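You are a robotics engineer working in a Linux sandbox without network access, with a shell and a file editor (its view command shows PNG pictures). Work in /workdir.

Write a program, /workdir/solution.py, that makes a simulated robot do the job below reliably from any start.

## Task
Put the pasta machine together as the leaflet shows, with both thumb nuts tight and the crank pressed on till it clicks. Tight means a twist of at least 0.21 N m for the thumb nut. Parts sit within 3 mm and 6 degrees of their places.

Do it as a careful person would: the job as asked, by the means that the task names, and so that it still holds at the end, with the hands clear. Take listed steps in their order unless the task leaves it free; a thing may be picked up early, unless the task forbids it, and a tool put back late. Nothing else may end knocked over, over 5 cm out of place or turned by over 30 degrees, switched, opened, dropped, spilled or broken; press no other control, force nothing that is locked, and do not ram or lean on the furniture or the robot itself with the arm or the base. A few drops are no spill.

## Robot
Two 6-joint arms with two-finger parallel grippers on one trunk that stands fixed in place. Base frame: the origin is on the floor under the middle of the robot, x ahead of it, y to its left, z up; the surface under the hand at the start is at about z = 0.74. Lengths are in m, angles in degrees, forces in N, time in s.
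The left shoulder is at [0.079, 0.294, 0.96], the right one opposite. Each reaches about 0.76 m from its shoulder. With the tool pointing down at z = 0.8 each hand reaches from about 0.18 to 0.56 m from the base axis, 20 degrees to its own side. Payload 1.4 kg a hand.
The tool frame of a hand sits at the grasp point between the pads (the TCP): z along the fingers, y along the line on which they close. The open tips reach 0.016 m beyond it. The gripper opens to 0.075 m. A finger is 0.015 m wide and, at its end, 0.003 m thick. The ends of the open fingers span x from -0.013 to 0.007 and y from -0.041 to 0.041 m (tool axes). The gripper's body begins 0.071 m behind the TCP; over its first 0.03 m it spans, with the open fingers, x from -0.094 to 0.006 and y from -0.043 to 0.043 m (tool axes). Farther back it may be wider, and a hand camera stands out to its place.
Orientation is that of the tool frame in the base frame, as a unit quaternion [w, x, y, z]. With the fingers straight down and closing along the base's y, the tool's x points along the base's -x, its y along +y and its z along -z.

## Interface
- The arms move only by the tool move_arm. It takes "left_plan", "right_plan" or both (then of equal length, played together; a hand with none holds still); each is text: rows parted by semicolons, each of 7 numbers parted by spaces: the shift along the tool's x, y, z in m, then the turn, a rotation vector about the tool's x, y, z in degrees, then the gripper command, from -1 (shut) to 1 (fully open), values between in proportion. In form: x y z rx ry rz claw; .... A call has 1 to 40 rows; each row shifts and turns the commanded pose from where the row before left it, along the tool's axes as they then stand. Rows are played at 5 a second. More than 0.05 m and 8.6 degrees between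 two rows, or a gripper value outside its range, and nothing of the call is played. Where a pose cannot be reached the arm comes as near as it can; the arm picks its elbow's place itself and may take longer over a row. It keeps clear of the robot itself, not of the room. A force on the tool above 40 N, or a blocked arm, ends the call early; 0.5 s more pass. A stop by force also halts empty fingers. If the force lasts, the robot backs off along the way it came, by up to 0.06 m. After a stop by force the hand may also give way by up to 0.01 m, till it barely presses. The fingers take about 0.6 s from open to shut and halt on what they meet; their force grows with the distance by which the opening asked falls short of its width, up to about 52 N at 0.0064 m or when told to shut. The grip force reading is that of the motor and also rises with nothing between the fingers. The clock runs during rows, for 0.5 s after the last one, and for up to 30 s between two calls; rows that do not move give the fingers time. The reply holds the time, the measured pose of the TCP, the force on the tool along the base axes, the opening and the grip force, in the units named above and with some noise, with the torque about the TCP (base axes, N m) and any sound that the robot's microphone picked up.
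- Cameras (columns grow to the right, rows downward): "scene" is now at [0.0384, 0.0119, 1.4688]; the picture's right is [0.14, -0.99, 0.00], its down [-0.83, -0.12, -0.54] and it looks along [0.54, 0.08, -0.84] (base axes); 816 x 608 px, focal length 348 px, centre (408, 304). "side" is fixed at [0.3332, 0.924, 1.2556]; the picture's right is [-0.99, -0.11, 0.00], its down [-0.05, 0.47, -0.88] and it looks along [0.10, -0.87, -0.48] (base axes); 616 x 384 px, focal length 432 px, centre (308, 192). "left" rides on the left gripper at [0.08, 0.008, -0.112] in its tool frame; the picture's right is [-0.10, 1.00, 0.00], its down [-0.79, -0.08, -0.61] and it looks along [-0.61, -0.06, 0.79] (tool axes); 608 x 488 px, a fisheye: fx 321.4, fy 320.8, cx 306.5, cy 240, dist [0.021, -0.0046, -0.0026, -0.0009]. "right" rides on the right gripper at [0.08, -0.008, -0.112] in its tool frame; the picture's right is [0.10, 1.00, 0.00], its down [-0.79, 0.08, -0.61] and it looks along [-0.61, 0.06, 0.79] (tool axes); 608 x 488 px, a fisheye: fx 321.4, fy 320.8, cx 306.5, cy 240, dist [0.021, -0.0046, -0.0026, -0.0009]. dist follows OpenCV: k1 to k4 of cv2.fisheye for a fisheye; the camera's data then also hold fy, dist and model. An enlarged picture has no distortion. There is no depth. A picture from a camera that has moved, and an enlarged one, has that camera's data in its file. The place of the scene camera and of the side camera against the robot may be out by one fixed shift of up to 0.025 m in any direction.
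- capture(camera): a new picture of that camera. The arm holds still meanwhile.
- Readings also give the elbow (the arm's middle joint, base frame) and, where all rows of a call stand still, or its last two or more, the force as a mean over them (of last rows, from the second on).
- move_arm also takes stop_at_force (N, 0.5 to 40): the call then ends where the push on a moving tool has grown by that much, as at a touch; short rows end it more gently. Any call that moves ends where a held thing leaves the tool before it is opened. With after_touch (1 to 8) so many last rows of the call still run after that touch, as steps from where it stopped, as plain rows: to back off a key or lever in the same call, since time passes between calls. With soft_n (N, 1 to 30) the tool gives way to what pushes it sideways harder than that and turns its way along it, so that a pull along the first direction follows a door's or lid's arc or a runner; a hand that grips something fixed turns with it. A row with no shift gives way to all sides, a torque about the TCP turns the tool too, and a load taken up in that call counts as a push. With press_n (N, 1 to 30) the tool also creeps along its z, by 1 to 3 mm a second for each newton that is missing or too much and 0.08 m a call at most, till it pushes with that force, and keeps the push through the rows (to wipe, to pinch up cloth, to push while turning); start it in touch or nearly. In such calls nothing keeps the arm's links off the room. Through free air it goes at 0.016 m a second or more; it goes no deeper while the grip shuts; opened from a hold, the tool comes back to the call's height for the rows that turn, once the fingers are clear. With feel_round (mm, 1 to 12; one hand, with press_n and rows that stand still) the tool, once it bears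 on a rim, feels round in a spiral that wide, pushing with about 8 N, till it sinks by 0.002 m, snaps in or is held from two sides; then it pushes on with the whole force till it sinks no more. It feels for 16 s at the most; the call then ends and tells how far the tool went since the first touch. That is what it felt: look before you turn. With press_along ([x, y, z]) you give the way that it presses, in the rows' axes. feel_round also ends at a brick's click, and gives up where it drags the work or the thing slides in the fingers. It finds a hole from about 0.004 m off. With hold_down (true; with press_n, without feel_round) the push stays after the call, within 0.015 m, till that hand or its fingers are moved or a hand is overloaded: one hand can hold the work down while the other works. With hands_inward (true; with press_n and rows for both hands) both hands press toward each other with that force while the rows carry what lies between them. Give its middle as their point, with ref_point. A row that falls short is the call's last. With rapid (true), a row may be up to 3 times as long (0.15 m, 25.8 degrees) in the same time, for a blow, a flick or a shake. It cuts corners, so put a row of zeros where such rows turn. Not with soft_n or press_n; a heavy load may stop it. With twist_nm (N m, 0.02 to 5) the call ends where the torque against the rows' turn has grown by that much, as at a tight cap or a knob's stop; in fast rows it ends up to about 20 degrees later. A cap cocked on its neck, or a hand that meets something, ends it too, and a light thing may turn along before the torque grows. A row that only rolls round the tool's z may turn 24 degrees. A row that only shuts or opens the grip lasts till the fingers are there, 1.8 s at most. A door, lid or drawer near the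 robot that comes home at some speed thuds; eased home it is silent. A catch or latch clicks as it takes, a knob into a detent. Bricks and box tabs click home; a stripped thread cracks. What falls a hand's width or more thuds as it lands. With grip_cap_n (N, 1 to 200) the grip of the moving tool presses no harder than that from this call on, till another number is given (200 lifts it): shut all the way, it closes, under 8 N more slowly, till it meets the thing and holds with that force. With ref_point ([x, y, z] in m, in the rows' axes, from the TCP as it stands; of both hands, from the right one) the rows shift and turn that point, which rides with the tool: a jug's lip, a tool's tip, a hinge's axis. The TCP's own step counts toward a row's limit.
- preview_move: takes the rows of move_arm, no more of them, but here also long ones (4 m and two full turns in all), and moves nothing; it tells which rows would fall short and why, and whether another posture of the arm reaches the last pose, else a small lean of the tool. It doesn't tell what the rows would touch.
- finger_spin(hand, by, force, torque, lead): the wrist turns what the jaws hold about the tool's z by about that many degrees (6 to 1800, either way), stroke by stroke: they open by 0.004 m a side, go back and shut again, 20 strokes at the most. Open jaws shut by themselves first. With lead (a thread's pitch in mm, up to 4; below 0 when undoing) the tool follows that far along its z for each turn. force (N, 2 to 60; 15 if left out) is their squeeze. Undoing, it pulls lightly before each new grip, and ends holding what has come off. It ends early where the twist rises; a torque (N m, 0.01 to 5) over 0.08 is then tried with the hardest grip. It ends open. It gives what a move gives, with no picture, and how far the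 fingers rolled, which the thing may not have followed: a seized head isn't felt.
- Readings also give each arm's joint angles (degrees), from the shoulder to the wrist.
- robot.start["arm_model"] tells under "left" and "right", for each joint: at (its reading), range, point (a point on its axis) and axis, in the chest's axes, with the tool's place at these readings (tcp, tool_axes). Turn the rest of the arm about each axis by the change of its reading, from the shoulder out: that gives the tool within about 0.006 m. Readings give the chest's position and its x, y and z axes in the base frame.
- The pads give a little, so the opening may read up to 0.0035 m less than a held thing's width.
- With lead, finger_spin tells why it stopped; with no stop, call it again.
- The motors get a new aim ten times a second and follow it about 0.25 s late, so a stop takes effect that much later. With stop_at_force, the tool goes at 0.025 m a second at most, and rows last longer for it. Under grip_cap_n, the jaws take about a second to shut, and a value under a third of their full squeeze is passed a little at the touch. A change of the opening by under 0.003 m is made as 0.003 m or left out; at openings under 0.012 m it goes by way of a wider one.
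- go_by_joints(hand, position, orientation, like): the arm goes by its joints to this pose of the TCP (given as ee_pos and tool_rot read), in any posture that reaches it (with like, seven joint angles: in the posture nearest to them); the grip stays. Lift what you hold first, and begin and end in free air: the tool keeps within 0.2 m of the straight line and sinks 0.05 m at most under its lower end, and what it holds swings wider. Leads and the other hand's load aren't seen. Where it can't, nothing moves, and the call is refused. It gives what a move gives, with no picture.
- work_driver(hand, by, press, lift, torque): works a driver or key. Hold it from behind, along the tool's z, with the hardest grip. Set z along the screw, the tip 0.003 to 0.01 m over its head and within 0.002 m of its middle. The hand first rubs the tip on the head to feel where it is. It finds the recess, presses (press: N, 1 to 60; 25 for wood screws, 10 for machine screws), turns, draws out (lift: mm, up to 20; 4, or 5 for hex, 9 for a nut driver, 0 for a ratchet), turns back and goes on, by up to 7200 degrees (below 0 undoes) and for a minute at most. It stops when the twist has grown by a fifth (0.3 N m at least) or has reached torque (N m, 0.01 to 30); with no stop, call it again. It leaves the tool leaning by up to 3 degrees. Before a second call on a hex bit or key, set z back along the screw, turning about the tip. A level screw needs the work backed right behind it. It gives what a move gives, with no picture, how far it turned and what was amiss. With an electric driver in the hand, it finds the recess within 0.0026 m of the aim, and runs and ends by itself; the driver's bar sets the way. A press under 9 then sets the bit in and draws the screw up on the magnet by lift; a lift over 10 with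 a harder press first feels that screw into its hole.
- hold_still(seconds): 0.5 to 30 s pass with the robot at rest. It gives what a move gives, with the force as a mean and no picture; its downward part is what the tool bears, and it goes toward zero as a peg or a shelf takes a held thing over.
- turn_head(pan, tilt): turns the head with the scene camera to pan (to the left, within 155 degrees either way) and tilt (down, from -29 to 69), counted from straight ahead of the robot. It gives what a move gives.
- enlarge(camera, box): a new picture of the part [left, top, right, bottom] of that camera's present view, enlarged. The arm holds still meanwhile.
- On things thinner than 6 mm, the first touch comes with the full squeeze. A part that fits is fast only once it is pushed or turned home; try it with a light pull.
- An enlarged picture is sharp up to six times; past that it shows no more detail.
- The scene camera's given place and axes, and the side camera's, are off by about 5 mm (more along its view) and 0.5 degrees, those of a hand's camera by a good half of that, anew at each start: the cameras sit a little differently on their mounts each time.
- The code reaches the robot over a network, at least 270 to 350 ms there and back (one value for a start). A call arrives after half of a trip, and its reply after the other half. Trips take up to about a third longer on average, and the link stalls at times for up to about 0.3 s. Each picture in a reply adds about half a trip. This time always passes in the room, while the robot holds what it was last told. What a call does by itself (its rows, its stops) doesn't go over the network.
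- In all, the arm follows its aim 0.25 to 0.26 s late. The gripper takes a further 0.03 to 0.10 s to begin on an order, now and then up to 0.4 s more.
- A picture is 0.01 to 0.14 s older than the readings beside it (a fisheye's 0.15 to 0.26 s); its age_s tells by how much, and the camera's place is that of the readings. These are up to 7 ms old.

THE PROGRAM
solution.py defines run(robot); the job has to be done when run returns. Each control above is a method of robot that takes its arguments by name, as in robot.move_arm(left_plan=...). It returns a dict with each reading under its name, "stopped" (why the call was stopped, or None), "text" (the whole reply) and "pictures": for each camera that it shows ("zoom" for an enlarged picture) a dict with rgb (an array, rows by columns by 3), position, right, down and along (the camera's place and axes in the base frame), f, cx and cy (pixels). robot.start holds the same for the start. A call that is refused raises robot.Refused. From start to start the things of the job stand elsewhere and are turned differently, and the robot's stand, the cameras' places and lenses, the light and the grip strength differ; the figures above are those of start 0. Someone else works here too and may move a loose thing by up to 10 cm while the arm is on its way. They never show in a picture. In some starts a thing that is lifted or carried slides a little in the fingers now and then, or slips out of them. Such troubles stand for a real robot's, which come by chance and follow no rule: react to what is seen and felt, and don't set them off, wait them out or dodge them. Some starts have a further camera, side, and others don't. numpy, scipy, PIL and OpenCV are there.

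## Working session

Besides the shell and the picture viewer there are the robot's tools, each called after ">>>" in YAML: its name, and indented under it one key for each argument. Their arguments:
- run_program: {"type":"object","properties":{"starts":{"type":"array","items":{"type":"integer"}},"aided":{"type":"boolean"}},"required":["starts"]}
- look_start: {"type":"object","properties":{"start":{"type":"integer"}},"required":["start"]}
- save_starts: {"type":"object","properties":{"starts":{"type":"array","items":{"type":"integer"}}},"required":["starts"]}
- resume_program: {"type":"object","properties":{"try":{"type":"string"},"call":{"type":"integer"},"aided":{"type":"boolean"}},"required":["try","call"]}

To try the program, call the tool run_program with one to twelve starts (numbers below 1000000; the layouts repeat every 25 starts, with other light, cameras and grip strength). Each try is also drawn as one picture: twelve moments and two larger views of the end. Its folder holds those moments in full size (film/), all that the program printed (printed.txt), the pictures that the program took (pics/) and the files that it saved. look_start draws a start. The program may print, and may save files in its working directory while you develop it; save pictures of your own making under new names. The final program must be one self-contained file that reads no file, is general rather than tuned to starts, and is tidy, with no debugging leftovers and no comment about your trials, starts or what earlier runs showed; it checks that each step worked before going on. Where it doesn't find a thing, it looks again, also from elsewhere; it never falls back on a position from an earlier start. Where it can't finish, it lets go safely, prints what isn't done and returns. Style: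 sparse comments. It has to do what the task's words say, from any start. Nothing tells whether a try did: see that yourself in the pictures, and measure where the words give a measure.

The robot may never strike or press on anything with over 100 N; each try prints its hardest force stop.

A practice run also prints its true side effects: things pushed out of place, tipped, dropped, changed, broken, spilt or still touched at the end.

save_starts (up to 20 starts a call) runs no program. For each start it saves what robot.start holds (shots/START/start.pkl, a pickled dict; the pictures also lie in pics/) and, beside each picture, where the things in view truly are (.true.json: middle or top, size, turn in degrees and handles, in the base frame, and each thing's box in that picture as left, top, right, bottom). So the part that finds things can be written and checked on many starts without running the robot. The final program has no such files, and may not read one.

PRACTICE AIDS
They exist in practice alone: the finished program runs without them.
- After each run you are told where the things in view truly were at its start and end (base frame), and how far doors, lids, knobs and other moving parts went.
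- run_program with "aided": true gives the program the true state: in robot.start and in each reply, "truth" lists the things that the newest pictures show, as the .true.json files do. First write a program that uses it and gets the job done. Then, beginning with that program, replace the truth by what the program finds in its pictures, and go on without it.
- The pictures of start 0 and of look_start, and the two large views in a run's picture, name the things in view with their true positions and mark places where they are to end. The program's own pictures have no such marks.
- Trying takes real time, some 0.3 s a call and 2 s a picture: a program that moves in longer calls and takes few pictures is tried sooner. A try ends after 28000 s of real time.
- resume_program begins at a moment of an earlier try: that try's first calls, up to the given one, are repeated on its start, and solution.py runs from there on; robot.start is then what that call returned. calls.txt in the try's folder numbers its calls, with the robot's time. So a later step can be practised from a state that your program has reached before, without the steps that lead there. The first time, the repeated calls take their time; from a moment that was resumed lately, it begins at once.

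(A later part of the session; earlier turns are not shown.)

```bash
cd /workdir; cat src/00_math.py src/15_parts.py src/40_arm.py
```

```text
"""Assembles the pasta machine: rollers, gears, blocks, keepers, nuts, feed table, guard, crank."""
import copy
import itertools
from collections import namedtuple

import cv2
import numpy as np
from scipy.optimize import least_squares
from scipy.sparse import coo_matrix, csgraph
from scipy.spatial.transform import Rotation

MM = 0.001
X, Y, Z = np.eye(3)
TABLE_Z = 0.74
MAT_Z = 0.749


# ---------------------------------------------------------------- rigid motions

def unit(v):
    v = np.asarray(v, float)
    return v / (np.linalg.norm(v, axis=-1, keepdims=True) + 1e-12)


def norm(v):
    return float(np.linalg.norm(v))


def expm(w):
    return cv2.Rodrigues(np.asarray(w, float))[0]


def logm(R):
    return Rotation.from_matrix(R[:3, :3]).as_rotvec()


def pose(R=np.eye(3), p=(0, 0, 0)):
    M = np.eye(4)
    M[:3, :3], M[:3, 3] = R[:3, :3], p
    return M


def shift(*p):
    return pose(p=p if len(p) == 3 else p[0])


def turn(axis, degrees, about=np.zeros(3)):
    R = expm(unit(axis) * np.radians(degrees))
    return pose(R, about - R @ about)


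def inv(M):
    return pose(M[:3, :3].T, -M[:3, :3].T @ M[:3, 3])


def apply(M, points):
    return np.asarray(points) @ M[:3, :3].T + M[:3, 3]


def twist(v):
    return pose(expm(v[3:6]), v[:3])


def untwist(M):
    return np.r_[M[:3, 3], logm(M)]


def angle(a, b):
    return float(np.degrees(np.arccos(np.clip(unit(a) @ unit(b), -1, 1))))


def gap(A, B):
    """Distance and angle between two poses."""
    return norm(A[:3, 3] - B[:3, 3]), np.degrees(norm(logm(A[:3, :3].T @ B[:3, :3])))


def swing(a, b):
    """The least rotation that takes direction a to direction b."""
    axis = np.cross(a, b)
    if norm(axis) < 1e-9:
        axis = np.cross(a, [0.3, 0.5, 0.8])
    return turn(axis, angle(a, b))


def blend(A, B, t):
    return pose(A[:3, :3] @ expm(t * logm(A[:3, :3].T @ B[:3, :3])), A[:3, 3] + t * (B[:3, 3] - A[:3, 3]))


def heading(v):
    return float(np.degrees(np.arctan2(v[1], v[0])))


def wrap(degrees):
    return (degrees + 180) % 360 - 180


def ramp(v, low, high):
    return np.clip((v - low) / (high - low), 0, 1)
# ---------------------------------------------------------------- the machine's parts (mm)

SIDES = (-1, 1)
PLATES, MID_Y, SLOTS = (-51.2, 81.2), -18.5, (-54.5, 17.5)
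PLATE_TOP, STUD_TOP, LOW_AXLE, HIGH_AXLE = 132.5, 166, 79.8, 110.4


def frame_shape():
    solids = [Box((-115, 115), (-93.5, 93.5), (0, 12), RED, 2), Box((-30.3, 60.3), (-90.7, -74.5), (12, 12.2), WHITE, 0)]
    for x in PLATES:
        xs = (x - 6, x + 6)
        solids += [Box(xs, MID_Y + np.array([-60, 60]), (11, 73.3), RED, 0.6),
                   Rod(2, (x, MID_Y), (PLATE_TOP, STUD_TOP), 3, STEEL)]
        solids += [Box(xs, MID_Y + np.array(ys), (72.3, PLATE_TOP), RED)
                   for ys in ((-60, -42.4), (-29.6, 29.6), (42.4, 60))]
    for s in SIDES:
        post, dowel = (15 + 35 * s, 78), (-104.6, MID_Y + 40 * s)
        solids += [Rod(2, post, (12, 82), 7, STEEL), Rod(2, post, (82, 92), 3.8, STEEL),
                   Rod(2, dowel, (12, 23.3), 4, STEEL, (True, False)), Rod(2, dowel, (23.3, 24.8), (4, 2.5), STEEL)]
    return Shape(solids)


def roller_shape(material, end=90.6, *extra):
    return Shape([Rod(0, (0, 0), (-59, 59), 15.2, material), Rod(0, (0, 0), (-90.6, end), 6, STEEL), *extra])


def bore(k, centre, span, radius):
    return Rod(k, centre, (span[0] - 0.05, span[1] + 0.05), radius, HOLE)


SHAPES = {
    "frame": frame_shape(),
    "grooved roller": roller_shape(BRASS),
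    "smooth roller": roller_shape(STEEL),
    "drive roller": roller_shape(STEEL, 81.6, Rod(0, (0, 0), (81.6, 103.5), 5.7, BLACK)),
    "gear": Shape([Rod(0, (0, 0), (-7, 7), 15.7, CREAM), bore(0, (0, 0), (-7, 7), 7.4)], 0.4),
    "block": Shape([Box((-9.5, 9.5), (-11, 11), (0, 12), BRASS, 0.5),
                    Box((-5.75, 5.75), (-5.9, 5.9), (-16.5, 0), BRASS, 0.5),
                    *(Box((6.6 * s, 9.6 * s), (-11, 11), (-4.8, 0), BRASS, 0.5) for s in SIDES)]),
    "keeper": Shape([Box((-13.5, 13.5), (-52.8, 52.8), (0, 10), BLACK), bore(2, (0, 0), (0, 10), 3.66),
                     *(Box((10.3 * s, 13.5 * s), (-52.8, 52.8), (-4, 0), BLACK, 0.5) for s in SIDES)]),
    "nut": Shape([Rod(2, (0, 0), (4.8, 16.8), 13.6, STEEL), Rod(2, (0, 0), (0, 4.8), 7.7, STEEL, (True, False)),
                  bore(2, (0, 0), (0, 16.8), 3.1)], 0.25),
    "feed table": Shape([Box((-56.1, 56.1), (-24.1, 24.1), (0, 12), WOOD),
                         *(bore(2, (35 * s, 0), (0, 12), 4.4) for s in SIDES)]),
    "guard": Shape([Box((0, 3.8), (-61.9, 61.9), (0, 121), RED), Box((0, 24.7), (-61.9, 61.9), (117.2, 121), RED),
                    Box((-22.4, 0), (-61.9, 61.9), (0, 5.5), RED), Box((0.5, 17.4), (-6.7, 6.7), (121, 143.2), BLACK, 2),
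                    *(Box((0, 24.7), (58.1 * s, 61.9 * s), (0, 121), RED) for s in SIDES),
                    *(bore(2, (-13.3, 40 * s), (0, 5.5), 4.4) for s in SIDES)]),
    "crank": Shape([Rod(0, (0, 0), (0, 20.3), 10.9, STEEL), bore(0, (0, 0), (0, 2), 7.5),
                    Box((20.3, 25), (-11, 11), (-52, 0), STEEL),
                    *(Rod(0, (0, z), (20.3, 25), 11, STEEL) for z in (0, -52)),
                    Rod(0, (0, -52), (25, 29), (8, 11), BLACK, (False, False)),
                    Rod(0, (0, -52), (29, 63), 11, BLACK, (False, False)),
                    Rod(0, (0, -52), (63, 67), (11, 7), BLACK, (False, True))]),
    "mat": Shape([Box((-170, 170), (-135, 135), (0, 9), MAT, 1)], 1),
    "leaflet": Shape([Box((0, 3), (-210, 210), (0, 300), WHITE)], 2),
    "stand": Shape([Box((-80, 162), (-432, 432), (795, 859), OTHER), Rod(2, (0, 0), (600, 795), 75, OTHER)]),
}


class Kind:
    """A sort of part: its colour, the ways it can lie, and the turns that leave it looking the same."""

    def __init__(self, name, colour, rests, axis=Z, order=1, flips=None):
        self.name, self.shape, self.colour, self.rests = name, SHAPES[name], colour, rests
        self.axis, self.round = axis, order > 2
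        self.girth = np.sort(self.shape.hi - self.shape.lo)[1 if name != "crank" else 0]
        self.lift = 4.8 * MM * ("roller" in name) + 8 * MM * (name == "feed table")
        self.turns = [turn(axis, 360 * i / order) for i in range(order)]
        if flips is not None:
            self.turns += [turn(flips, 180) @ S for S in self.turns]
        self.turns = np.array(self.turns)

    def attitudes(self, step):
        """The distinct ways to lie on a table, turned about the vertical by steps."""
        for rest in self.rests:
            up = rest[2, :3]
            alike = sum(angle(S[:3, :3] @ up, up) < 1 for S in self.turns)
            for yaw in np.arange(0, 360 / alike, step):
                yield turn(Z, yaw) @ rest

    def nearest(self, M, like):
        """Of the poses that look the same as M, the one nearest to a given one."""
        options = M @ self.turns
        M = options[np.argmax((options[:, :3, :3] * like[:3, :3]).sum((1, 2)))]
        if self.round:
            M = pose(swing(like[:3, :3] @ self.axis, M[:3, :3] @ self.axis) @ like, M[:3, 3])
        return M


UPRIGHT = np.eye(4)
KINDS = {kind.name: kind for kind in (
    Kind("frame", RED, [UPRIGHT]),
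    Kind("leaflet", WHITE, [turn(Y, 29)]),
    Kind("guard", RED, [UPRIGHT, turn(Y, 90), turn(Y, -100)]),
    Kind("grooved roller", BRASS, [UPRIGHT], X, 24, Z),
    Kind("feed table", WOOD, [UPRIGHT], Z, 2),
    Kind("drive roller", STEEL, [UPRIGHT], X, 24),
    Kind("smooth roller", STEEL, [UPRIGHT], X, 24, Z),
    Kind("keeper", BLACK, [UPRIGHT], Z, 2),
    Kind("crank", STEEL, [turn(X, 90), turn(X, -90)]),
    Kind("block", BRASS, [UPRIGHT, turn(Y, 90), turn(X, 90), turn(X, 180)], Z, 2),
    Kind("gear", CREAM, [UPRIGHT, turn(Y, 90)], X, 24, Z),
    Kind("nut", STEEL, [UPRIGHT, turn(X, 90)], Z, 24),
)}
WEIGHTS = {"guard": 1.0, "grooved roller": 2.0, "feed table": 0.5, "drive roller": 2.0, "smooth roller": 2.0,
           "keeper": 0.5, "crank": 0.5, "block": 0.3, "gear": 0.1, "nut": 0.2}
# ---------------------------------------------------------------- moving and looking

class Trouble(Exception):
    """A move or a check has failed; the step may be tried again."""


class Missing(Trouble):
    """A part is not where it was seen."""


class Lost(Trouble):
    """A part has slipped out of the hand."""


class Link:
    def __init__(self, robot):
        self.robot, self.reading = robot, dict(robot.start)

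    def call(self, control, **arguments):
        reply = getattr(self.robot, control)(**arguments)
        self.reading.update({key: value for key, value in reply.items() if key != "pictures"})
        return reply

    def picture(self, camera, box=None):
        if box is None:
            return self.call("capture", camera=camera)["pictures"][camera]
        return self.call("enlarge", camera=camera, box=[int(v) for v in box])["pictures"]["zoom"]


class Arm(Linkage):
    """An arm with its calibration: a shift of the base, joint offsets, and the camera's seat on the hand."""

    SPREAD = np.r_[[0.012] * 3, [1.5] * 3, [4] * 3, [0.0025] * 3, [0.006] * 3]
    PLAY, STICK = 0.15, 0.2

    def __init__(self, link, name):
        super().__init__(link.robot.start, name)
        self.link, self.name = link, name
        self.errors, self.calibrated = np.zeros(15), False
        self.read = self.reading()
        self.command, self.sag, self.way, self.slack = self.read.copy(), np.zeros(6), np.zeros(6), 0.0
        self.lens = View(link.robot.start["pictures"][name])
        self.mount = inv(self.forward(self.read)) @ self.lens.pose
        self.white, self.claw, self.load = np.float32([120, 125, 120]), 1.0, None

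    def value(self, key):
        return np.array(self.link.reading[f"{self.name}_{key}"])

    def reading(self):
        """The joint angles, sharpened by the tool's pose, which is read more finely."""
        q = self.from_listed(self.value("joint angles"))
        T = pose(Rotation.from_quat(np.roll(self.value("tool_rot"), -1)).as_matrix(), self.value("ee_pos"))
        back, weights = inv(self.forward(q)), np.repeat([1e4, 1e3], 3)
        J = np.array([untwist(back @ A) * weights / 0.01 for A in self.forward(q + 0.01 * np.eye(6))]).T
        return q + np.linalg.solve(J.T @ J + np.eye(6) / 0.04 ** 2, J.T @ (untwist(back @ T) * weights))

    def update(self):
        before, self.read = self.read, self.reading()
        self.slack = float(np.clip(self.slack - (self.read - before)[0], -self.PLAY, self.PLAY))

    @property
    def q(self):
        return self.read + self.slack * np.eye(6)[0]

    @property
    def opening(self):
        return float(self.value("finger_gap"))

    def tool_at(self, q, errors=None):
        errors = self.errors if errors is None else errors
        return shift(errors[:3]) @ self.forward(q + errors[3:9])

    def camera_at(self, q, errors=None):
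        errors = self.errors if errors is None else errors
        return self.tool_at(q, errors) @ self.mount @ twist(errors[9:])

    @property
    def pose(self):
        return self.tool_at(self.q)

    def bodies(self):
        return [*zip(LINKS, self.chain(self.q)), (Shape(hand_shape(self.opening).solids + CAMERA), self.pose)]

    def solve(self, T):
        q, margin = self.inverse(shift(-self.errors[:3]) @ T)
        q = q - self.errors[3:9]
        return q, np.where(margin > -90, self.margin(q), -90)

    def rows(self, commands):
        rows, last = [], self.command
        for q in commands:
            for n in itertools.count(1):
                poses = self.forward(np.linspace(last, q, n + 1))
                steps = np.array([untwist(inv(A) @ B) for A, B in zip(poses, poses[1:])])
                steps[:, 3:] = np.degrees(steps[:, 3:])
                if np.all(np.linalg.norm(steps.reshape(-1, 2, 3), axis=2) < (0.045, 8.3)):
                    break
            rows += [" ".join(f"{v:.6f}" for v in (*step, self.claw)) for step in steps]
            last = q
        return rows

    def play(self, commands, **options):
        """Plays commanded joint angles, and tells why that was cut short, if it was."""
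        rows = self.rows(commands)
        self.command = np.array(commands[-1])
        for first in range(0, len(rows), 40):
            reply = self.link.call("move_arm", **{f"{self.name}_plan": "; ".join(rows[first:first + 40])}, **options)
            self.update()
            track(self)  #dev
            stopped = reply["stopped"] or next((key for key in reply if "out of reach" in key), None)
            if stopped:
                self.command, self.way = self.read + self.sag + self.bearing(self.read), np.zeros(6)
                return stopped
        return None

    def follow(self, path, forces=None, **options):
        """Takes the joints along a path, leading each by its sag, its friction, and the forces to exert on the way."""
        commands, last = [], self.q
        for q, exerted in zip(path, forces or itertools.repeat(())):
            self.way = np.where(np.abs(q - last) > 0.06, np.sign(q - last), self.way)
            commands.append(q + self.sag + self.lead() + self.bearing(q, exerted))
            last = q
        return self.play(commands, **options)

    def bearing(self, q, forces=()):
        if self.load:
            kind = self.load.part.kind
            forces = [*forces, (WEIGHTS[kind.name] * Z, apply(self.load.pose, kind.shape.middle))]
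        return sum(self.deflection(q, force, point) for force, point in forces)

    def lead(self):
        return self.way * (self.STICK + self.PLAY * np.eye(6)[0])

    def twist(self):
        """The torque about the roll joint, by how far it trails its command."""
        return float(((self.command - self.read - self.sag - self.lead()) * self.STIFFNESS)[5])

    def joints(self, poses):
        q, margin = self.solve(np.asarray(poses))
        if np.min(margin) < 0.5:
            raise Trouble(f"out of the {self.name} arm's reach")
        return q

    def straight(self, T, step=0.02, start=None):
        """Joint angles along the straight way to a pose."""
        start = self.pose if start is None else start
        distance, degrees = gap(start, T)
        n = int(max(distance / step, degrees / 7)) + 1
        return self.joints([blend(start, T, (i + 1) / n) for i in range(n)])

    def run(self, path, within=2 * MM, tries=3):
        """Follows a path through free air and corrects the end by the readings."""
        goal = path[-1]
        for _ in range(tries):
            stopped = self.follow(path)
            if stopped:
                raise Trouble(f"the {self.name} arm was stopped: {stopped}")
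            miss = goal - self.q
            self.sag = self.sag + np.clip(miss, -3, 3) * np.where(np.abs(miss) > 0.3, 1, 0.7)
            distance, degrees = gap(self.pose, self.tool_at(goal))
            if distance < within and degrees < 0.6 + 300 * within:
                return
            path = [goal]

    def go(self, T, within=2 * MM, step=0.02, tries=3):
        self.run(self.straight(T, step), within, tries)

    def touch(self, T, direction, beyond, step=0.004):
        """Moves to a pose at which something should be met, and aims a little beyond it."""
        return self.follow(self.straight(shift(direction * beyond) @ T, step))

    def set_opening(self, opening):
        self.claw = float(np.clip(2 * opening / FULL_GAP - 1, -1, 1))

    def grip(self, opening, **options):
        self.set_opening(opening)
        self.play([self.command], **options)

    def look(self, points=None):
        """A picture from the hand, enlarged round some points, and the hand as it stands in it."""
        box = None
        if points is not None:
            pixels = self.lens.placed(self.camera_at(self.q)).pixels(points)
            size = np.array(self.lens.image.shape[1::-1])
            middle = np.clip((pixels.min(0) + pixels.max(0)) / 2, 70, size - 70)
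            half = np.clip(np.ptp(pixels, axis=0) / 2 + 8, 55, 190)
            box = [*np.maximum(middle - half, 0), *np.minimum(middle + half, size)]
        picture = self.link.picture(self.name, box)
        self.update()
        return View(picture, self.white, True).placed(self.camera_at(self.q)), (hand_shape(self.opening), self.pose)

    def calibrate(self, sights, shape, F):
        """Fits the errors to sights of a shape at pose F: joint angles with its pose as the camera saw it."""
        def residuals(scaled):
            rows = [scaled]
            for q, seen in sights:
                M = self.camera_at(q, scaled * self.SPREAD) @ seen
                rows += [(apply(M, shape.middle) - apply(F, shape.middle)) / (0.8 * MM), logm(M @ inv(F)) / 0.003]
            return np.concatenate(rows)

        best = least_squares(residuals, self.errors / self.SPREAD, loss="soft_l1", f_scale=2.5)
        self.errors = best.x * self.SPREAD
        return best.fun[15:].reshape(-1, 6)
```

```bash
cd /workdir; cat src/50_scene.py src/60_grips.py
```

```text
# ---------------------------------------------------------------- what is where

PARTS = {"guard": 1, "grooved roller": 2, "feed table": 1, "keeper": 2, "drive roller": 1, "smooth roller": 1,
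         "block": 4, "gear": 4, "crank": 1, "nut": 2}
FRAME, STAND = SHAPES["frame"], (SHAPES["stand"], np.eye(4))


class Part:
    """A part at a pose; once it is fitted, seat is its pose in the frame."""

    def __init__(self, kind, M, merit=1.0):
        self.kind, self.pose, self.merit, self.seat = kind, M, merit, None

    @property
    def body(self):
        return self.kind.shape, self.pose

    @property
    def middle(self):
        return apply(self.pose, self.kind.shape.middle)


def circle(centre, radius):
    return centre[:2] + radius * spin(2, np.arange(0, 360, 15))[:, :2, 0]


def within(ring, points):
    """Whether points lie in a convex polygon that runs anticlockwise."""
    inward = (np.roll(ring, -1, 0) - ring) @ [[0, 1], [-1, 0]]
    return np.all(points[..., :2] @ inward.T > (ring * inward).sum(1), axis=-1)


def levelled(M):
    return pose(turn(Z, heading(M[:3, 0])), (*M[:2, 3], TABLE_Z))


def stitch(link, points, zoom=4):
    """One sharp picture from the head of all that lies between some points, made of enlarged tiles."""
    picture = link.picture("scene")
    size, pixels = np.array(picture["rgb"].shape[1::-1]), View(picture).pixels(points)
    low, high = np.maximum(pixels.min(0), 0).astype(int), np.minimum(pixels.max(0), size).astype(int)
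    image = cv2.resize(picture["rgb"][low[1]:high[1], low[0]:high[0]], None, fx=zoom, fy=zoom)
    whole = {"rgb": image, "f": zoom * picture["f"], "cx": zoom * (picture["cx"] - low[0]),
             "cy": zoom * (picture["cy"] - low[1]), **{k: picture[k] for k in ("position", "right", "down", "along")}}
    base, cuts = image.copy(), [np.linspace(a, b, int(np.ceil((b - a) * 3.6 / n)) + 1) for a, b, n in zip(low, high, size)]
    for (left, right), (top, bottom) in itertools.product(*(zip(c, c[1:]) for c in cuts)):
        tile = link.picture("scene", np.clip([left - 1, top - 1, right + 1, bottom + 1], 0, np.tile(size, 2)))
        k = whole["f"] / tile["f"]
        A = np.c_[k * np.eye(2), [whole[c] - 0.5 - k * (tile[c] - 0.5) for c in ("cx", "cy")]]
        under = cv2.warpAffine(base, A, tile["rgb"].shape[1::-1], flags=cv2.WARP_INVERSE_MAP, borderMode=cv2.BORDER_REPLICATE)
        gain = np.median(((under[::4, ::4] + 1.0) / (tile["rgb"][::4, ::4] + 1.0)).reshape(-1, 3), 0)
        cv2.warpAffine(np.uint8(np.clip(tile["rgb"] * gain, 0, 255)), A, image.shape[1::-1], image,
                       cv2.INTER_LINEAR, cv2.BORDER_TRANSPARENT)
    return whole


class Scene:
    def __init__(self):
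        self.frame, self.eye, self.white, self.bench, self.region = [None] * 5
        self.mats, self.fixtures, self.parts, self.phantoms = [], [STAND], [], []
        self.cloth, self.bare, self.cradles = np.zeros((0, 3)), None, []

    def floor(self, xy, inset=0.0):
        xy = np.asarray(xy)[..., :2]
        on = [np.all(np.abs((xy - M[:2, 3]) @ M[:2, :2]) < SHAPES["mat"].hi[:2] - inset, axis=-1) for M in self.mats]
        return np.where(np.any(on, axis=0), MAT_Z, TABLE_Z)

    def settled(self, kind, M, eye):
        """A pose moved along the line of sight until the part rests on what lies under it."""
        skin, ray = apply(M, kind.shape.skin()), apply(M, kind.shape.middle) - eye
        height = (skin[:, 2] - self.floor(skin, 4 * MM)).min()
        height -= kind.lift * (height > kind.lift / 2)
        return shift(ray * 0.75 * height / -ray[2]) @ M if -7 * MM < height < 4 * MM else M

    def set_frame(self, F):
        self.frame = levelled(F)
        for part in self.fitted():
            part.pose = self.frame @ part.seat

    def fitted(self):
        return [part for part in self.parts if part.seat is not None]

    def machine(self, F, without=None):
        """The frame with the parts that sit squarely in it as one shape, and the other fitted parts as bodies."""
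        parts = [part for part in self.fitted() if part is not without]
        square = [part for part in parts if part.kind.name not in ("gear", "nut", "crank")]
        solids = [Moved(solid, part.seat[:3, 3]) for part in square for solid in part.kind.shape.solids]
        return Shape(FRAME.solids + solids), [(part.kind.shape, F @ part.seat) for part in parts if part not in square]

    def loose(self, kind=None):
        return [part for part in self.parts if part.seat is None and kind in (None, part.kind)]

    def bodies(self, *without):
        frame = [] if self.frame is None else [(FRAME, self.frame)]
        return [*frame, *self.fixtures, *(part.body for part in self.parts if part not in without)]

    def points(self, centre, *without, near=0.075, far=0.27):
        """Points on everything round a place: dense near it, sparse farther off."""
        return gather(self.bodies(*without), centre, near, far, self.cloth)

    def find_bench(self, picture):
        """Finds the frame, the leaflet and the mats in a picture from the head."""
        view = View(picture)
        centre = view.on_plane(view.centre, MAT_Z)[0, :2]
        view.white = self.white = mat_colour(view, centre, [STAND])
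        frames = search(view, KINDS["frame"], 1, circle(centre, 0.6), lambda xy: TABLE_Z, [STAND], 2)
        if not frames or frames[0][0] < 0.25:
            return False
        self.frame, self.fixtures = levelled(frames[0][1]), [STAND]
        leaflets = search(view, KINDS["leaflet"], 1, circle(2 * centre, 0.7), lambda xy: TABLE_Z, self.bodies(), 2)
        self.fixtures += [(SHAPES["leaflet"], M) for merit, M in leaflets[:1] if merit > 0.4]
        mats = find_mats(view, self.frame[:2, 3], self.bodies())
        self.mats = sorted((M for _, M in mats), key=lambda M: heading(M[:3, 3]))
        self.bench = turn(Z, heading(self.mats[1][:3, 3] - self.mats[0][:3, 3]) - 90)
        self.region = self.outline((0.06, 0.15), 0.15)
        return min(score for score, _ in mats) > 0.55

    def outline(self, before, beyond):
        """The rectangle round both mats, widened on its near and right sides and on the other two."""
        corners = np.vstack([apply(inv(self.bench) @ M, SHAPES["mat"].corners) for M in self.mats])[:, :2]
        (x0, y0), (x1, y1) = corners.min(0) - before, corners.max(0) + beyond
        return np.array([(x0, y0), (x1, y0), (x1, y1), (x0, y1)]) @ self.bench[:2, :2].T

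    def level(self, view):
        """Sets the head camera right by the frame, which stands flat on the table."""
        found = refine(view, FRAME, self.frame, (15, 15, 15, 1, 1, 2), self.fixtures, 0.02, 4 * MM).pose
        self.frame = levelled(found)
        self.eye = self.frame @ inv(found) @ view.pose
        right = view.placed(self.eye)

        def carried(shape, M, blur):
            M = pose(M, right.on_plane(view.pixels(M[:3, 3]), TABLE_Z)[0])
            return fit(right, shape, M, (4, 4, 0.3, 0.2, 0.2, 1), [STAND, (FRAME, self.frame)], blur).pose

        self.mats = [levelled(carried(SHAPES["mat"], M, 3 * MM)) for M in self.mats]
        self.fixtures[1:] = [(shape, carried(shape, M, 5 * MM)) for shape, M in self.fixtures[1:]]

    def read(self, view, arms):
        """Finds the frame and the loose parts anew in a sharp picture from the head."""
        if self.eye is None:
            self.level(view)
        view, self.parts = view.placed(self.eye), self.fitted()
        self.sight_frame(view)
        for name, count in PARTS.items():
            self.collect(view, KINDS[name], count - sum(part.kind.name == name for part in self.parts), self.region, arms)
        self.map_table(view, arms)
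        self.cradles = self.cradles or [(part.kind, part.pose) for part in self.parts if part.kind.lift]
        show_survey(self, view)  #dev

    def sight_frame(self, view):
        machine, others = self.machine(self.frame)
        found = refine(view, machine, self.frame, (20, 20, 0.5, 0.2, 0.2, 8), self.fixtures + others, 0.03, 4 * MM)
        if found.support < 0.35:
            frames = search(view, KINDS["frame"], 1, self.region, lambda xy: TABLE_Z, self.fixtures, 1)
            found = found._replace(pose=frames[0][1]) if frames and frames[0][0] > 0.2 else found
        self.set_frame(found.pose)

    def collect(self, view, kind, count, region, others=()):
        if count <= 0:
            return []
        known = [*self.bodies(), *others]
        parts = [Part(kind, M, merit) for merit, M in search(view, kind, count, region, self.floor, known) if merit > 0.17]
        parts = [part for part in parts if not any(
            kind is other and norm(part.middle - place) < 0.012 for other, place in self.phantoms)][:count]
        self.parts += parts
        return parts

    def map_table(self, view, arms):
        """Notes where the cloth lies, and where the table is bare and level."""
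        grain, small = 2 * MM, view.halved(2)
        points, colours, seen = plan_view(small, self.region.mean(0), 0.7, grain, self.bodies() + arms)
        inside = [within(ring, points) for ring in (self.outline((0, 0.35), 0.3), self.outline((-0.005, 0.04), 0.04))]
        logs = np.log(colours / view.white + 0.1)
        blue = (seen & inside[0] & (logs[..., 2] - logs[..., 0] > 0.4))[::4, ::4]
        self.cloth = np.vstack([points[::4, ::4][blue] + height * Z for height in (0.005, 0.025)])
        busy = np.abs(cv2.GaussianBlur(logs, (0, 0), 0.8) - cv2.GaussianBlur(logs, (0, 0), 4)).max(2) > 0.13
        step = cv2.morphologyEx(np.float32(self.floor(points)), cv2.MORPH_GRADIENT, np.ones((3, 3))) > MM
        self.bare = (seen & inside[1] & ~busy & ~step, points[0, 0, :2], grain)

    def bare_room(self, without, avoid):
        """A function that tells how far points lie inside the bare stretches of the table."""
        bare, origin, grain = self.bare

        def cells(xy):
            return tuple(np.clip((xy[..., :2] - origin) / grain + 0.5, 0, len(bare) - 1).astype(int).T[::-1])

        bare = np.uint8(bare)
        bare[cells(gather([body for body in self.bodies(without) if body is not STAND], self.frame[:3, 3], 0, 1))] = 0
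        margin = apply(self.frame, Box((-150, 150), (-115, 115), (0, 1), RED).skin(3 * MM))
        bare[cells(margin)] = 0
        for place in avoid:
            cv2.circle(bare, [int(v) for v in cells(place)[::-1]], int(0.12 / grain), 0, -1)
        room = cv2.distanceTransform(bare, cv2.DIST_L2, 5) * grain
        return lambda xy: room[cells(xy)].T


def gather(bodies, centre, near, far, extra=np.zeros((0, 3))):
    found = [extra[np.linalg.norm(extra - centre, axis=1) < far]]
    for shape, M in bodies:
        distance = shape.bound.distance(apply(inv(M), [centre]))[0]
        for spacing, low, high in ((3 * MM, 0, near), (10 * MM, near, far)):
            if distance < high:
                points = apply(M, shape.skin(spacing * (1 + (shape.size > 0.4))))
                distances = np.linalg.norm(points - centre, axis=1)
                found.append(points[(distances >= low) & (distances < high) & (points[:, 2] > TABLE_Z + MM)])
    return np.vstack(found)
# ---------------------------------------------------------------- ways to hold a part, and its seats

TAKE_GAP, FREE_GAP = 10 * MM, 6 * MM


def grips_at(point, closing, width, leans, depths, cost=0.0, both=False, aside=0):
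    """Tool poses round a point (mm) that come from above, leaning about the line on which they close."""
    for y, lean, (depth, extra) in itertools.product((closing, -closing)[:1 + both], leans, depths.items()):
        z = turn(y, lean)[:3, :3] @ -Z
        R = np.c_[np.cross(y, z), y, z]
        yield pose(R, (np.array(point) - R @ (aside, 0, depth)) * MM), width * MM, cost + extra


def grip_options(name):
    leans, round_leans = range(-45, 46, 15), range(0, 360, 15)
    if "roller" in name:
        return [grips_at((s, 0, 0), Y, 30.4, leans, {6: 0, 11: 0.4}, (s / 20) ** 2, name == "drive roller")
                for s in range(-32, 33, 8)]
    if name == "gear":
        return [grips_at((0, 0, 0), Y, 31, range(-90, 91, 15), {11: 0, 8: 0.3}, aside=aside, cost=cost)
                for aside, cost in ((2, 0), (-1, 0.5))]
    if name == "block":
        depths = {9: 0, 12: 0.2, 14: 0.8}
        return [grips_at((0, 0, 6), Y, 22, round_leans, depths), grips_at((0, 0, 5), X, 19, round_leans, depths, 0.5)]
    if name == "keeper":
        return [grips_at((0, s, 4), X, 27, leans, {11: 0, 13: 0.5}, abs(s) / 30) for s in range(-36, 37, 12)]
    if name == "nut":
        return [grips_at((0, 0, 10.8), Y, 27, round_leans, {10: 0, 13: 0.5})]
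    if name == "feed table":
        return [grips_at((s, 0, 6), Y, 48.2, leans, {10: 0, 13: 0.5}, abs(s) / 30) for s in range(-40, 41, 20)]
    if name == "guard":
        return [grips_at((9, 0, 133), closing, width, range(-60, 61, 15), {8: 0, 11: 0.5}, both=True)
                for closing, width in ((Y, 13.4), (X, 17))]
    return [((turn(X, side, np.array([0, 0, -52 * MM])) @ G, width, cost)
             for side in (-90, 90) for G, width, cost in grips_at((s, 0, -52), Y, 22, leans, {8: 0}, abs(s - 42) / 10, True))
            for s in (36, 42, 48)]


class Grips:
    """All grips of a kind, as tool poses in the part's axes."""

    def __init__(self, kind):
        tools, widths, costs = map(np.array, zip(*itertools.chain(*grip_options(kind.name))))
        free = clearance(tools, widths + 3 * MM, widths + TAKE_GAP, kind.shape.skin(2 * MM)) > 0.5 * MM
        self.tools, self.widths, self.costs = tools[free], widths[free], costs[free]


GRIPS = {name: Grips(KINDS[name]) for name in PARTS}


class Seat:
    """A place in the frame; the part comes from the direction way and first can touch at the distance entry."""

    def __init__(self, name, label, place, way, entry):
        self.kind, self.label, self.pose = KINDS[name], label, shift(np.array(place) * MM)
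        self.way, self.entry, self.part, self.tight = way, entry * MM, None, name != "nut"
        self.turns = spin(0, np.arange(0, 360, 15)) if name == "crank" else self.kind.turns

    def back(self, distance):
        return shift(self.way * distance) @ self.pose


def leaflet_steps():
    """The seats in the leaflet's order; within a step the order is free."""
    slots, plates = list(zip(("front", "back"), SLOTS)), list(zip(("gear side", "crank side"), PLATES))
    steps = []
    for level, z, names in (("lower", LOW_AXLE, ("grooved roller", "drive roller")),
                            ("upper", HIGH_AXLE, ("grooved roller", "smooth roller"))):
        steps.append([Seat(name, f"{level} {slot} roller", (15, y, z), Z, PLATE_TOP + 15.2 - z)
                      for name, (slot, y) in zip(names, slots)])
        steps.append([Seat("gear", f"{level} {slot} gear", (-64.7, y, z), -X, 18) for slot, y in slots])
    return steps + [
        [Seat("block", f"{slot} {side} block", (x, y, 134), Z, 15) for side, x in plates for slot, y in slots],
        [Seat("keeper", f"{side} keeper", (x, MID_Y, 146), Z, 20) for side, x in plates],
        [Seat("nut", f"{side} nut", (x, MID_Y, 155.6), Z, 10) for side, x in plates],
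        [Seat("feed table", "feed table", (15, 78, 82), Z, 10), Seat("guard", "guard", (-91.3, MID_Y, 12), Z, 12.8)],
        [Seat("crank", "crank", (98, SLOTS[1], LOW_AXLE), X, 20.5)]]
```

```bash
cd /workdir; cat src/65_plan.py src/70_moves.py
```

```text
# ---------------------------------------------------------------- choosing grips

RELAY, STAND_OFF, LIFT = 8.0, 0.06, 0.035


def lean_of(tools):
    return np.degrees(np.arccos(np.clip(-tools[..., 2, 2], -1, 1)))


def reach_costs(arm, tools, away):
    """The cost of tool poses for an arm, which also has to back off from them along the tool and by away."""
    margins = arm.solve(tools)[1]
    for moved in (lambda T: T @ shift(-0.7 * STAND_OFF * Z), lambda T: shift(away) @ T):
        ok = margins > 2
        margins[ok] = np.minimum(margins[ok], arm.solve(moved(tools[ok]))[1])
    return np.where(margins > 2, 4 * (1 - ramp(margins, 2, 16)) ** 2, np.inf)


def room_costs(room, least):
    return np.where(room > least, 2.5 * (1 - ramp(room, least, least + 5 * MM)) ** 2, np.inf)


class Options:
    """Ways to hold a part at one pose: tool poses, each with its grip's number and a cost."""

    def __init__(self, kind, M, turns, askew=False):
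        self.grips, variants, extras = GRIPS[kind.name], [], []
        square = M @ turns[:, None] @ self.grips.tools @ shift(0.01 * Z)
        for tilt, yaw in itertools.product((0, -10, 10), (0, -12, 12, -24, 24)) if askew else [(0, 0)]:
            tools = square @ turn(X, tilt)
            tools[..., :3, :3] = turn(Z, yaw)[:3, :3] @ tools[..., :3, :3]
            variants.append(tools @ shift(-0.01 * Z))
            extras.append((tilt / 7) ** 2 + (yaw / 10) ** 2)
        tools = np.array(variants)
        variant, turned, index = np.indices(tools.shape[:3])
        costs = self.grips.costs[index] + (lean_of(tools) / 40) ** 2 + np.array(extras)[variant]
        keep = lean_of(tools) < 63
        self.tools, self.index, self.costs, self.parts = tools[keep], index[keep], costs[keep], (M @ turns)[turned[keep]]

    @property
    def widths(self):
        return self.grips.widths[self.index]

    def add(self, costs):
        self.costs = self.costs + costs
        return self.only(np.isfinite(self.costs))

    def only(self, keep):
        self.tools, self.index, self.costs, self.parts = (a[keep] for a in (self.tools, self.index, self.costs, self.parts))
        return self

    def over(self, floor, shape):
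        """Raises the fingers clear of a floor, and keeps the ways in which both still bite on the part."""
        points = extremes(self.tools, self.widths + TAKE_GAP)
        heights = points[..., 2] - floor(points)
        rise = np.maximum(2.5 * MM - heights[:, :8].min(1), 0)
        self.tools[:, 2, 3] += rise
        pads = np.array([(0, side, z * MM, 1) for side in SIDES for z in (13.5, 10, 6)])[None].repeat(len(rise), 0)
        pads[..., 1] *= self.widths[:, None] / 2 - 3 * MM
        pads = pads @ (np.linalg.inv(self.parts) @ self.tools).transpose(0, 2, 1)
        bite = shape.distance(pads[..., :3].reshape(-1, 3)).reshape(-1, 2, 3).min(2).max(1) < 0.3 * MM
        costs = (rise / (2.5 * MM)) ** 2 + room_costs(heights[:, 8:].min(1), 6 * MM)
        return self.add(np.where(bite & (rise < 6 * MM), costs, np.inf))

    def moved(self, M):
        other = copy.copy(self)
        other.tools, other.parts = M @ self.tools, M @ self.parts
        return other

    def rate(self, arms, away):
        self.rated = np.array([self.costs + reach_costs(arm, self.tools, away) for arm in arms])
        self.holds = np.full((len(arms), len(self.grips.costs)), np.inf)
        for hold, rated in zip(self.holds, self.rated):
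            np.minimum.at(hold, self.index, rated)
        return self

    def best(self, hold):
        return int(np.argmin(np.where(self.index == hold[1], self.rated[hold[0]], np.inf)))


def table_options(scene, arms, kind, M, without, askew=False):
    """Ways to take a part that lies at M, or to lay it there."""
    options = Options(kind, M, kind.turns, askew).over(scene.floor, kind.shape)
    options.only(np.any([arm.solve(options.tools)[1] > 2 for arm in arms], 0))
    points = scene.points(apply(M, kind.shape.middle), without)
    options.add(room_costs(clearance(options.tools, options.widths, options.widths + TAKE_GAP, points), 1.5 * MM))
    return options.rate(arms, LIFT * Z)


def seat_options(seat, bodies):
    """Ways to hold a part in its seat among the bodies that are there already, all in the frame's axes."""
    options = Options(seat.kind, seat.pose, seat.turns).over(lambda points: 0, seat.kind.shape)
    options.only(np.abs(options.tools[:, 2, 1]) < 0.55)
    if seat.kind.name == "nut":
        options.add((lean_of(options.tools) / 20) ** 2)
    points = gather([(shape, shift(TABLE_Z * Z) @ M) for shape, M in bodies], seat.pose[:3, 3] + TABLE_Z * Z, 0.075, 0.27)
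    room = clearance(options.tools, options.widths, options.widths + FREE_GAP, points - TABLE_Z * Z)
    return options.add(room_costs(room, 0.5 * MM))


class Depots:
    """Places to lay a part down on its way, to change the grip or the hand."""

    def __init__(self, scene, arms, part, avoid=()):
        kind, poses, holds, room = part.kind, [], [], scene.bare_room(part, avoid)
        grid = np.stack(np.meshgrid(*map(np.arange, scene.region.min(0), scene.region.max(0), [0.012] * 2)), -1).reshape(-1, 2)
        grid = grid[room(grid) > 0.016]
        for R in kind.attitudes(15):
            M = lying(kind, R, (0, 0), -kind.lift)
            options = Options(kind, M, kind.turns).over(lambda points: 0, kind.shape).add(unsteady(kind, R))
            rooms = np.minimum(room(grid[:, None] + apply(M, kind.shape.skin(10 * MM))[:, :2]).min(1), 0.03)
            for _ in range(16 if len(options.costs) else 0):
                if rooms.max(initial=0) < 6 * MM:
                    break
                xy = grid[rooms.argmax()]
                place = shift(*xy, scene.floor(xy))
                poses.append(place @ M)
                holds.append(options.moved(place).rate(arms, LIFT * Z).holds + 0.01 / rooms.max())
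                rooms[np.linalg.norm(grid - xy, axis=1) < 0.065] = 0
        self.scene, self.arms, self.part, self.checked = scene, arms, part, {}
        for other, M in scene.cradles:
            for N in (M, M @ turn(Z, 180)) if other.shape.girth == kind.shape.girth and not overlaps(
                    kind.shape, M, scene.bodies(part)) else ():
                self.checked[len(poses)] = table_options(scene, arms, kind, N, part)
                holds.append(self.checked[len(poses)].holds)
                poses.append(N)
        self.poses, self.holds = poses, np.reshape(holds, (len(poses), len(arms), len(GRIPS[kind.name].costs)))

    def check(self, i):
        """Rates a place anew, with regard to the things round it."""
        options = self.checked[i] = table_options(self.scene, self.arms, self.part.kind, self.poses[i], self.part)
        self.holds[i] = np.maximum(self.holds[i], options.holds + unsteady(self.part.kind, self.poses[i]))

    def spread(self, holds):
        """The costs of holds after each further lay-down."""
        stages = [holds]
        for _ in range(3 if self.poses else 0):
            stages.append(((stages[-1] + self.holds).min((1, 2))[:, None, None] + self.holds).min(0) + RELAY)
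        return np.array(stages)


def unsteady(kind, R):
    """What a way to lie costs because the part may roll off or topple."""
    if kind.round and angle(R[:3, :3] @ kind.axis, Z) % 179 > 1:
        return 12
    return 1.5 * (kind.name == "block" and R[2, 2] > 0.9)


Leg = namedtuple("Leg", "cost hold depot")


def first_leg(scene, arms, part, start, goal):
    """The cheapest way from the holds at the start to those at the goal: its first hold, and where that ends."""
    direct = start + goal
    if direct.min() < RELAY + 3:
        return Leg(direct.min(), np.unravel_index(direct.argmin(), direct.shape), None)
    depots = Depots(scene, arms, part)
    while True:
        stages = depots.spread(goal)
        totals = stages + start
        count, *hold = np.unravel_index(totals.argmin(), totals.shape)
        chain, held = [], tuple(hold)
        for stage in stages[:count][::-1] if np.isfinite(totals.min()) else ():
            onward = depots.holds + stage
            chain.append(int(np.argmin(onward.min((1, 2)) + depots.holds[:, held[0], held[1]])))
            held = np.unravel_index(onward[chain[-1]].argmin(), stage.shape)
        unchecked = set(chain) - set(depots.checked)
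        if not unchecked:
            return Leg(totals.min(), tuple(hold), depots.checked[chain[0]] if chain else None)
        for i in unchecked:
            depots.check(i)


def leg_aside(scene, arms, part, start, goal, avoid):
    """The cheapest way to lay a part down away from some places, if possible so that it can go on to its goal."""
    depots = Depots(scene, arms, part, avoid)
    while depots.poses:
        onward = np.minimum((depots.holds + depots.spread(goal).min(0)).min((1, 2)), 40)
        totals = depots.holds + start + onward[:, None, None]
        i, *hold = np.unravel_index(totals.argmin(), totals.shape)
        if i in depots.checked or not np.isfinite(totals.min()):
            return Leg(totals.min(), tuple(hold), depots.checked.get(i))
        depots.check(i)
    return Leg(np.inf, None, None)
# ---------------------------------------------------------------- getting about

Load = namedtuple("Load", "part pose width")


class Mover:
    """Both arms in the scene: free ways, parking, and calibration on the frame."""

    def __init__(self, robot):
        self.link, self.scene = Link(robot), Scene()
        self.arms = [Arm(self.link, "left"), Arm(self.link, "right")]
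        self.pan = robot.start["head pan, tilt"][0]

    def rooms(self, arm, path, points):
        """How far the hand and its load keep from things along a path."""
        tools = arm.tool_at(path)
        points = points[np.all(np.abs(points - tools[:, :3, 3].mean(0)) < np.ptp(tools[:, :3, 3], axis=0) + 0.25, axis=1)]
        room = clearance(tools, arm.opening, arm.opening, points)
        lowest = extremes(tools, arm.opening)[..., 2].min(1)
        if arm.load:
            shape, poses = arm.load.part.kind.shape, tools @ arm.load.pose
            for i, M in enumerate(poses):
                near = points[np.linalg.norm(points - apply(M, shape.middle), axis=1) < shape.size / 2 + 0.03]
                room[i] = min(room[i], shape.distance(apply(inv(M), near)).min(initial=1))
                lowest[i] = min(lowest[i], apply(M, shape.skin(10 * MM))[:, 2].min())
        return np.minimum(room, lowest - MAT_Z)

    def way(self, arm, goal):
        """A path by joints, raised at either end as far as it takes to pass over things."""
        start, held = arm.q, [arm.load.part] if arm.load else []
        points = self.scene.points(arm.base, *held, near=0, far=1.2)
        ends = self.rooms(arm, np.array([start, goal]), points)
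        places = arm.tool_at(np.array([start, goal]))[:, :3, 3]
        wanted, best = 0.022 if arm.calibrated else 0.028, (-np.inf, None)
        for rises in sorted(itertools.product((0, 4, 9, 15, 23, 33), repeat=2), key=lambda r: sum(r) + max(r) / 9):
            knots = [start, *(np.clip(q + rise * np.array([0, -1, 0, 1, 0, 0]), arm.low + 3, arm.high - 3) if rise else q
                              for q, rise in zip((start, goal), rises)), goal]
            path = np.vstack([np.linspace(a, b, int(np.abs((b - a) * [3, 3, 2, 1.2, 1, 1]).max() / 6) + 2)[1:]
                              for a, b in zip(knots, knots[1:])])
            offs = np.linalg.norm(arm.tool_at(path)[:, None, :3, 3] - places, axis=2)
            spare = (self.rooms(arm, path, points) - np.minimum(wanted, (ends - 2 * MM + 0.15 * offs).min(1))).min()
            if spare > best[0]:
                best = (spare, [knots[i] for i in (1, 2, 3) if i == 3 or rises[i - 1]])
            if spare > 0:
                break
        if best[0] < -0.012:
            raise Trouble(f"no free way for the {arm.name} arm")
        return best[1]

    def travel(self, arm, goal, within=6 * MM):
        for other in self.arms:
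            if other is not arm:
                self.park(other)
        arm.run(self.way(arm, goal), within)

    def park(self, arm, bearing=95, fold=(0, 12, 76)):
        goal = np.clip([self.pan + (bearing if arm.name == "left" else -bearing), *fold, 0, 0], arm.low + 6, arm.high - 6)
        if np.abs(goal - arm.q).max() > 8:
            arm.run(self.way(arm, goal), 0.03)

    def overview(self, take):
        """A picture from the head, and the arms in it; an arm that hides the mats is moved and painted out."""
        for arm in self.arms:
            self.park(arm)
        picture, shown = take(), []
        view = View(picture)
        centre = np.mean(self.scene.mats, 0)[:3, 3] if self.scene.mats else view.on_plane(view.centre, MAT_Z)[0]
        grid = np.stack(np.meshgrid(np.linspace(-0.17, 0.17, 12), np.linspace(-0.46, 0.46, 30), [0]), -1).reshape(-1, 3)
        eye = view.pose[:3, 3]
        rays = unit(centre + apply(turn(Z, self.pan), grid) - eye)
        for arm in self.arms:
            if np.mean(trace(arm.bodies(), eye, rays)[3] >= 0) < 0.08:
                shown += arm.bodies()
                continue
            hidden = covered(view, arm.bodies()) > 0
            self.park(arm, -60, (27, -25, 72))
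            second = take()["rgb"]
            hidden &= covered(view, arm.bodies()) == 0
            gain = np.median(((picture["rgb"][::8, ::8] + 1.0) / (second[::8, ::8] + 1.0)).reshape(-1, 3), 0)
            picture = {**picture, "rgb": np.where(hidden[..., None], np.uint8(np.clip(second * gain, 0, 255)), picture["rgb"])}
        return picture, shown

    def survey(self):
        if self.scene.frame is None:
            self.find_bench()
        corners = np.c_[np.tile(self.scene.region, (2, 1)), np.repeat([TABLE_Z, TABLE_Z + 0.1], 4)]
        picture, arms = self.overview(lambda: stitch(self.link, corners))
        self.scene.read(View(picture, self.scene.white), arms)

    def locate_frame(self):
        scene = self.scene
        for arm in self.arms:
            self.park(arm)
        view = View(self.link.picture("scene"), scene.white).placed(scene.eye)
        pixels = view.pixels(padded(FRAME, scene.frame, 0.06))
        box = np.clip([*pixels.min(0), *pixels.max(0)], 0, np.tile(view.image.shape[1::-1], 2))
        view = View(self.link.picture("scene", box), scene.white).placed(scene.eye)
        scene.sight_frame(view)
        show("located", view, [(FRAME, scene.frame)], [], scene.frame[:2, 3] / MM, heading(scene.frame[:3, 0]))  #dev

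    def find_bench(self):
        first, tilt = self.link.reading["head pan, tilt"]
        for pan in (0, 0, -20, 20, -45, 45):
            if pan:
                self.link.call("turn_head", pan=first + pan, tilt=tilt)
            self.pan, self.scene = first + pan, Scene()
            if self.scene.find_bench(self.overview(lambda: self.link.picture("scene"))[0]):
                self.pan = heading(self.scene.bench[:3, 0])
                return
        raise Trouble("the frame and the mats were not found")

    def frame_views(self, arm, count):
        """Postures, as unlike each other as may be, from which the hand's camera sees the frame."""
        random, middle, n = np.random.default_rng(0), apply(self.scene.frame, FRAME.middle), 6000
        toward = unit(np.c_[random.uniform(-1.3, 1.3, (n, 2)), -np.ones(n)])
        distances = random.uniform(0.23, 0.42, n)
        right = unit(np.cross(random.normal(size=(n, 3)), toward))
        cameras = np.tile(np.eye(4), (n, 1, 1))
        cameras[:, :3] = np.stack([right, np.cross(toward, right), toward, middle - toward * distances[:, None]], -1)
        tools = cameras @ spin(0, random.uniform(-28, -12, n)) @ spin(1, random.uniform(-15, 15, n)) @ inv(arm.mount)
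        q, margins = arm.solve(tools)
        good = (margins > 12) & (extremes(tools, FULL_GAP)[..., 2].min(1) > TABLE_Z + 0.21) & (lean_of(tools) < 60)
        q, chosen = q[good], []
        near = np.exp(-8 * distances[good])
        for _ in range(count if len(q) >= count else 0):
            apart = [np.linalg.norm((q - other) * [2, 1.5, 1.5, 1, 1.3, 0.6], axis=1) for other in chosen]
            chosen.append(q[np.argmax(near * (np.min(apart, 0) if apart else 1 / (9 + lean_of(tools[good]))))])
        return chosen[:1] + sorted(chosen[1:], key=lambda q: q[5])

    def sight(self, arm, view, hand, reach):
        """The frame's pose as a picture from the hand shows it."""
        scene = self.scene
        others = [hand, *(part.body for part in scene.parts if norm(part.middle - scene.frame[:3, 3]) < 0.3)]
        spread = np.repeat([reach / MM, reach / MM / 5], 3)
        found = refine(view, FRAME, scene.frame, spread, others, reach, max(reach / 9, 1.5 * MM))
        return fit(view, FRAME, found.pose, spread, others, MM, anchor=scene.frame) if reach > 0.012 else found

    def calibrate(self, arm):
        scene, sights = self.scene, []
        for q in self.frame_views(arm, 8):
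            self.travel(arm, q, 0.02)
            self.link.call("hold_still", seconds=0.5)
            if not sights:
                self.balance(arm)
            view, hand = arm.look(apply(scene.frame, FRAME.corners))
            found = self.sight(arm, view, hand, 0.045 if len(sights) < 4 else 0.015)
            show("cal", view, [(FRAME, found.pose)], [hand], found.support, gap(found.pose, scene.frame))  #dev
            if found.support > 0.4:
                sights.append((arm.q, inv(view.pose) @ found.pose))
                misses = arm.calibrate(sights, FRAME, scene.frame)
        arm.calibrated = len(sights) >= 5 and np.median(np.linalg.norm(misses, axis=1)) < 4
        note("calibrated", arm.name, len(sights), arm.errors[:3] / MM, arm.errors[3:9], arm.errors[9:] / MM, sights and np.linalg.norm(misses, axis=1))  #dev

    def balance(self, arm):
        """Takes the colour of the mats as the hand's camera shows it."""
        view, hand = arm.look()
        grid = np.stack(np.meshgrid(np.linspace(-0.14, 0.14, 24), np.linspace(-0.1, 0.1, 18), [9 * MM]), -1).reshape(-1, 3)
        points, eye = np.vstack([apply(M, grid) for M in self.scene.mats]), view.pose[:3, 3]
        seen = view.shows(view.pixels(points)) & (trace([hand, *self.scene.bodies()], eye, unit(points - eye))[3] < 0)
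        arm.white = np.median(view.colours(view.pixels(points[seen])), 0) if seen.sum() > 60 else self.scene.white
        note("white", arm.white, self.scene.white, seen.sum())  #dev
```

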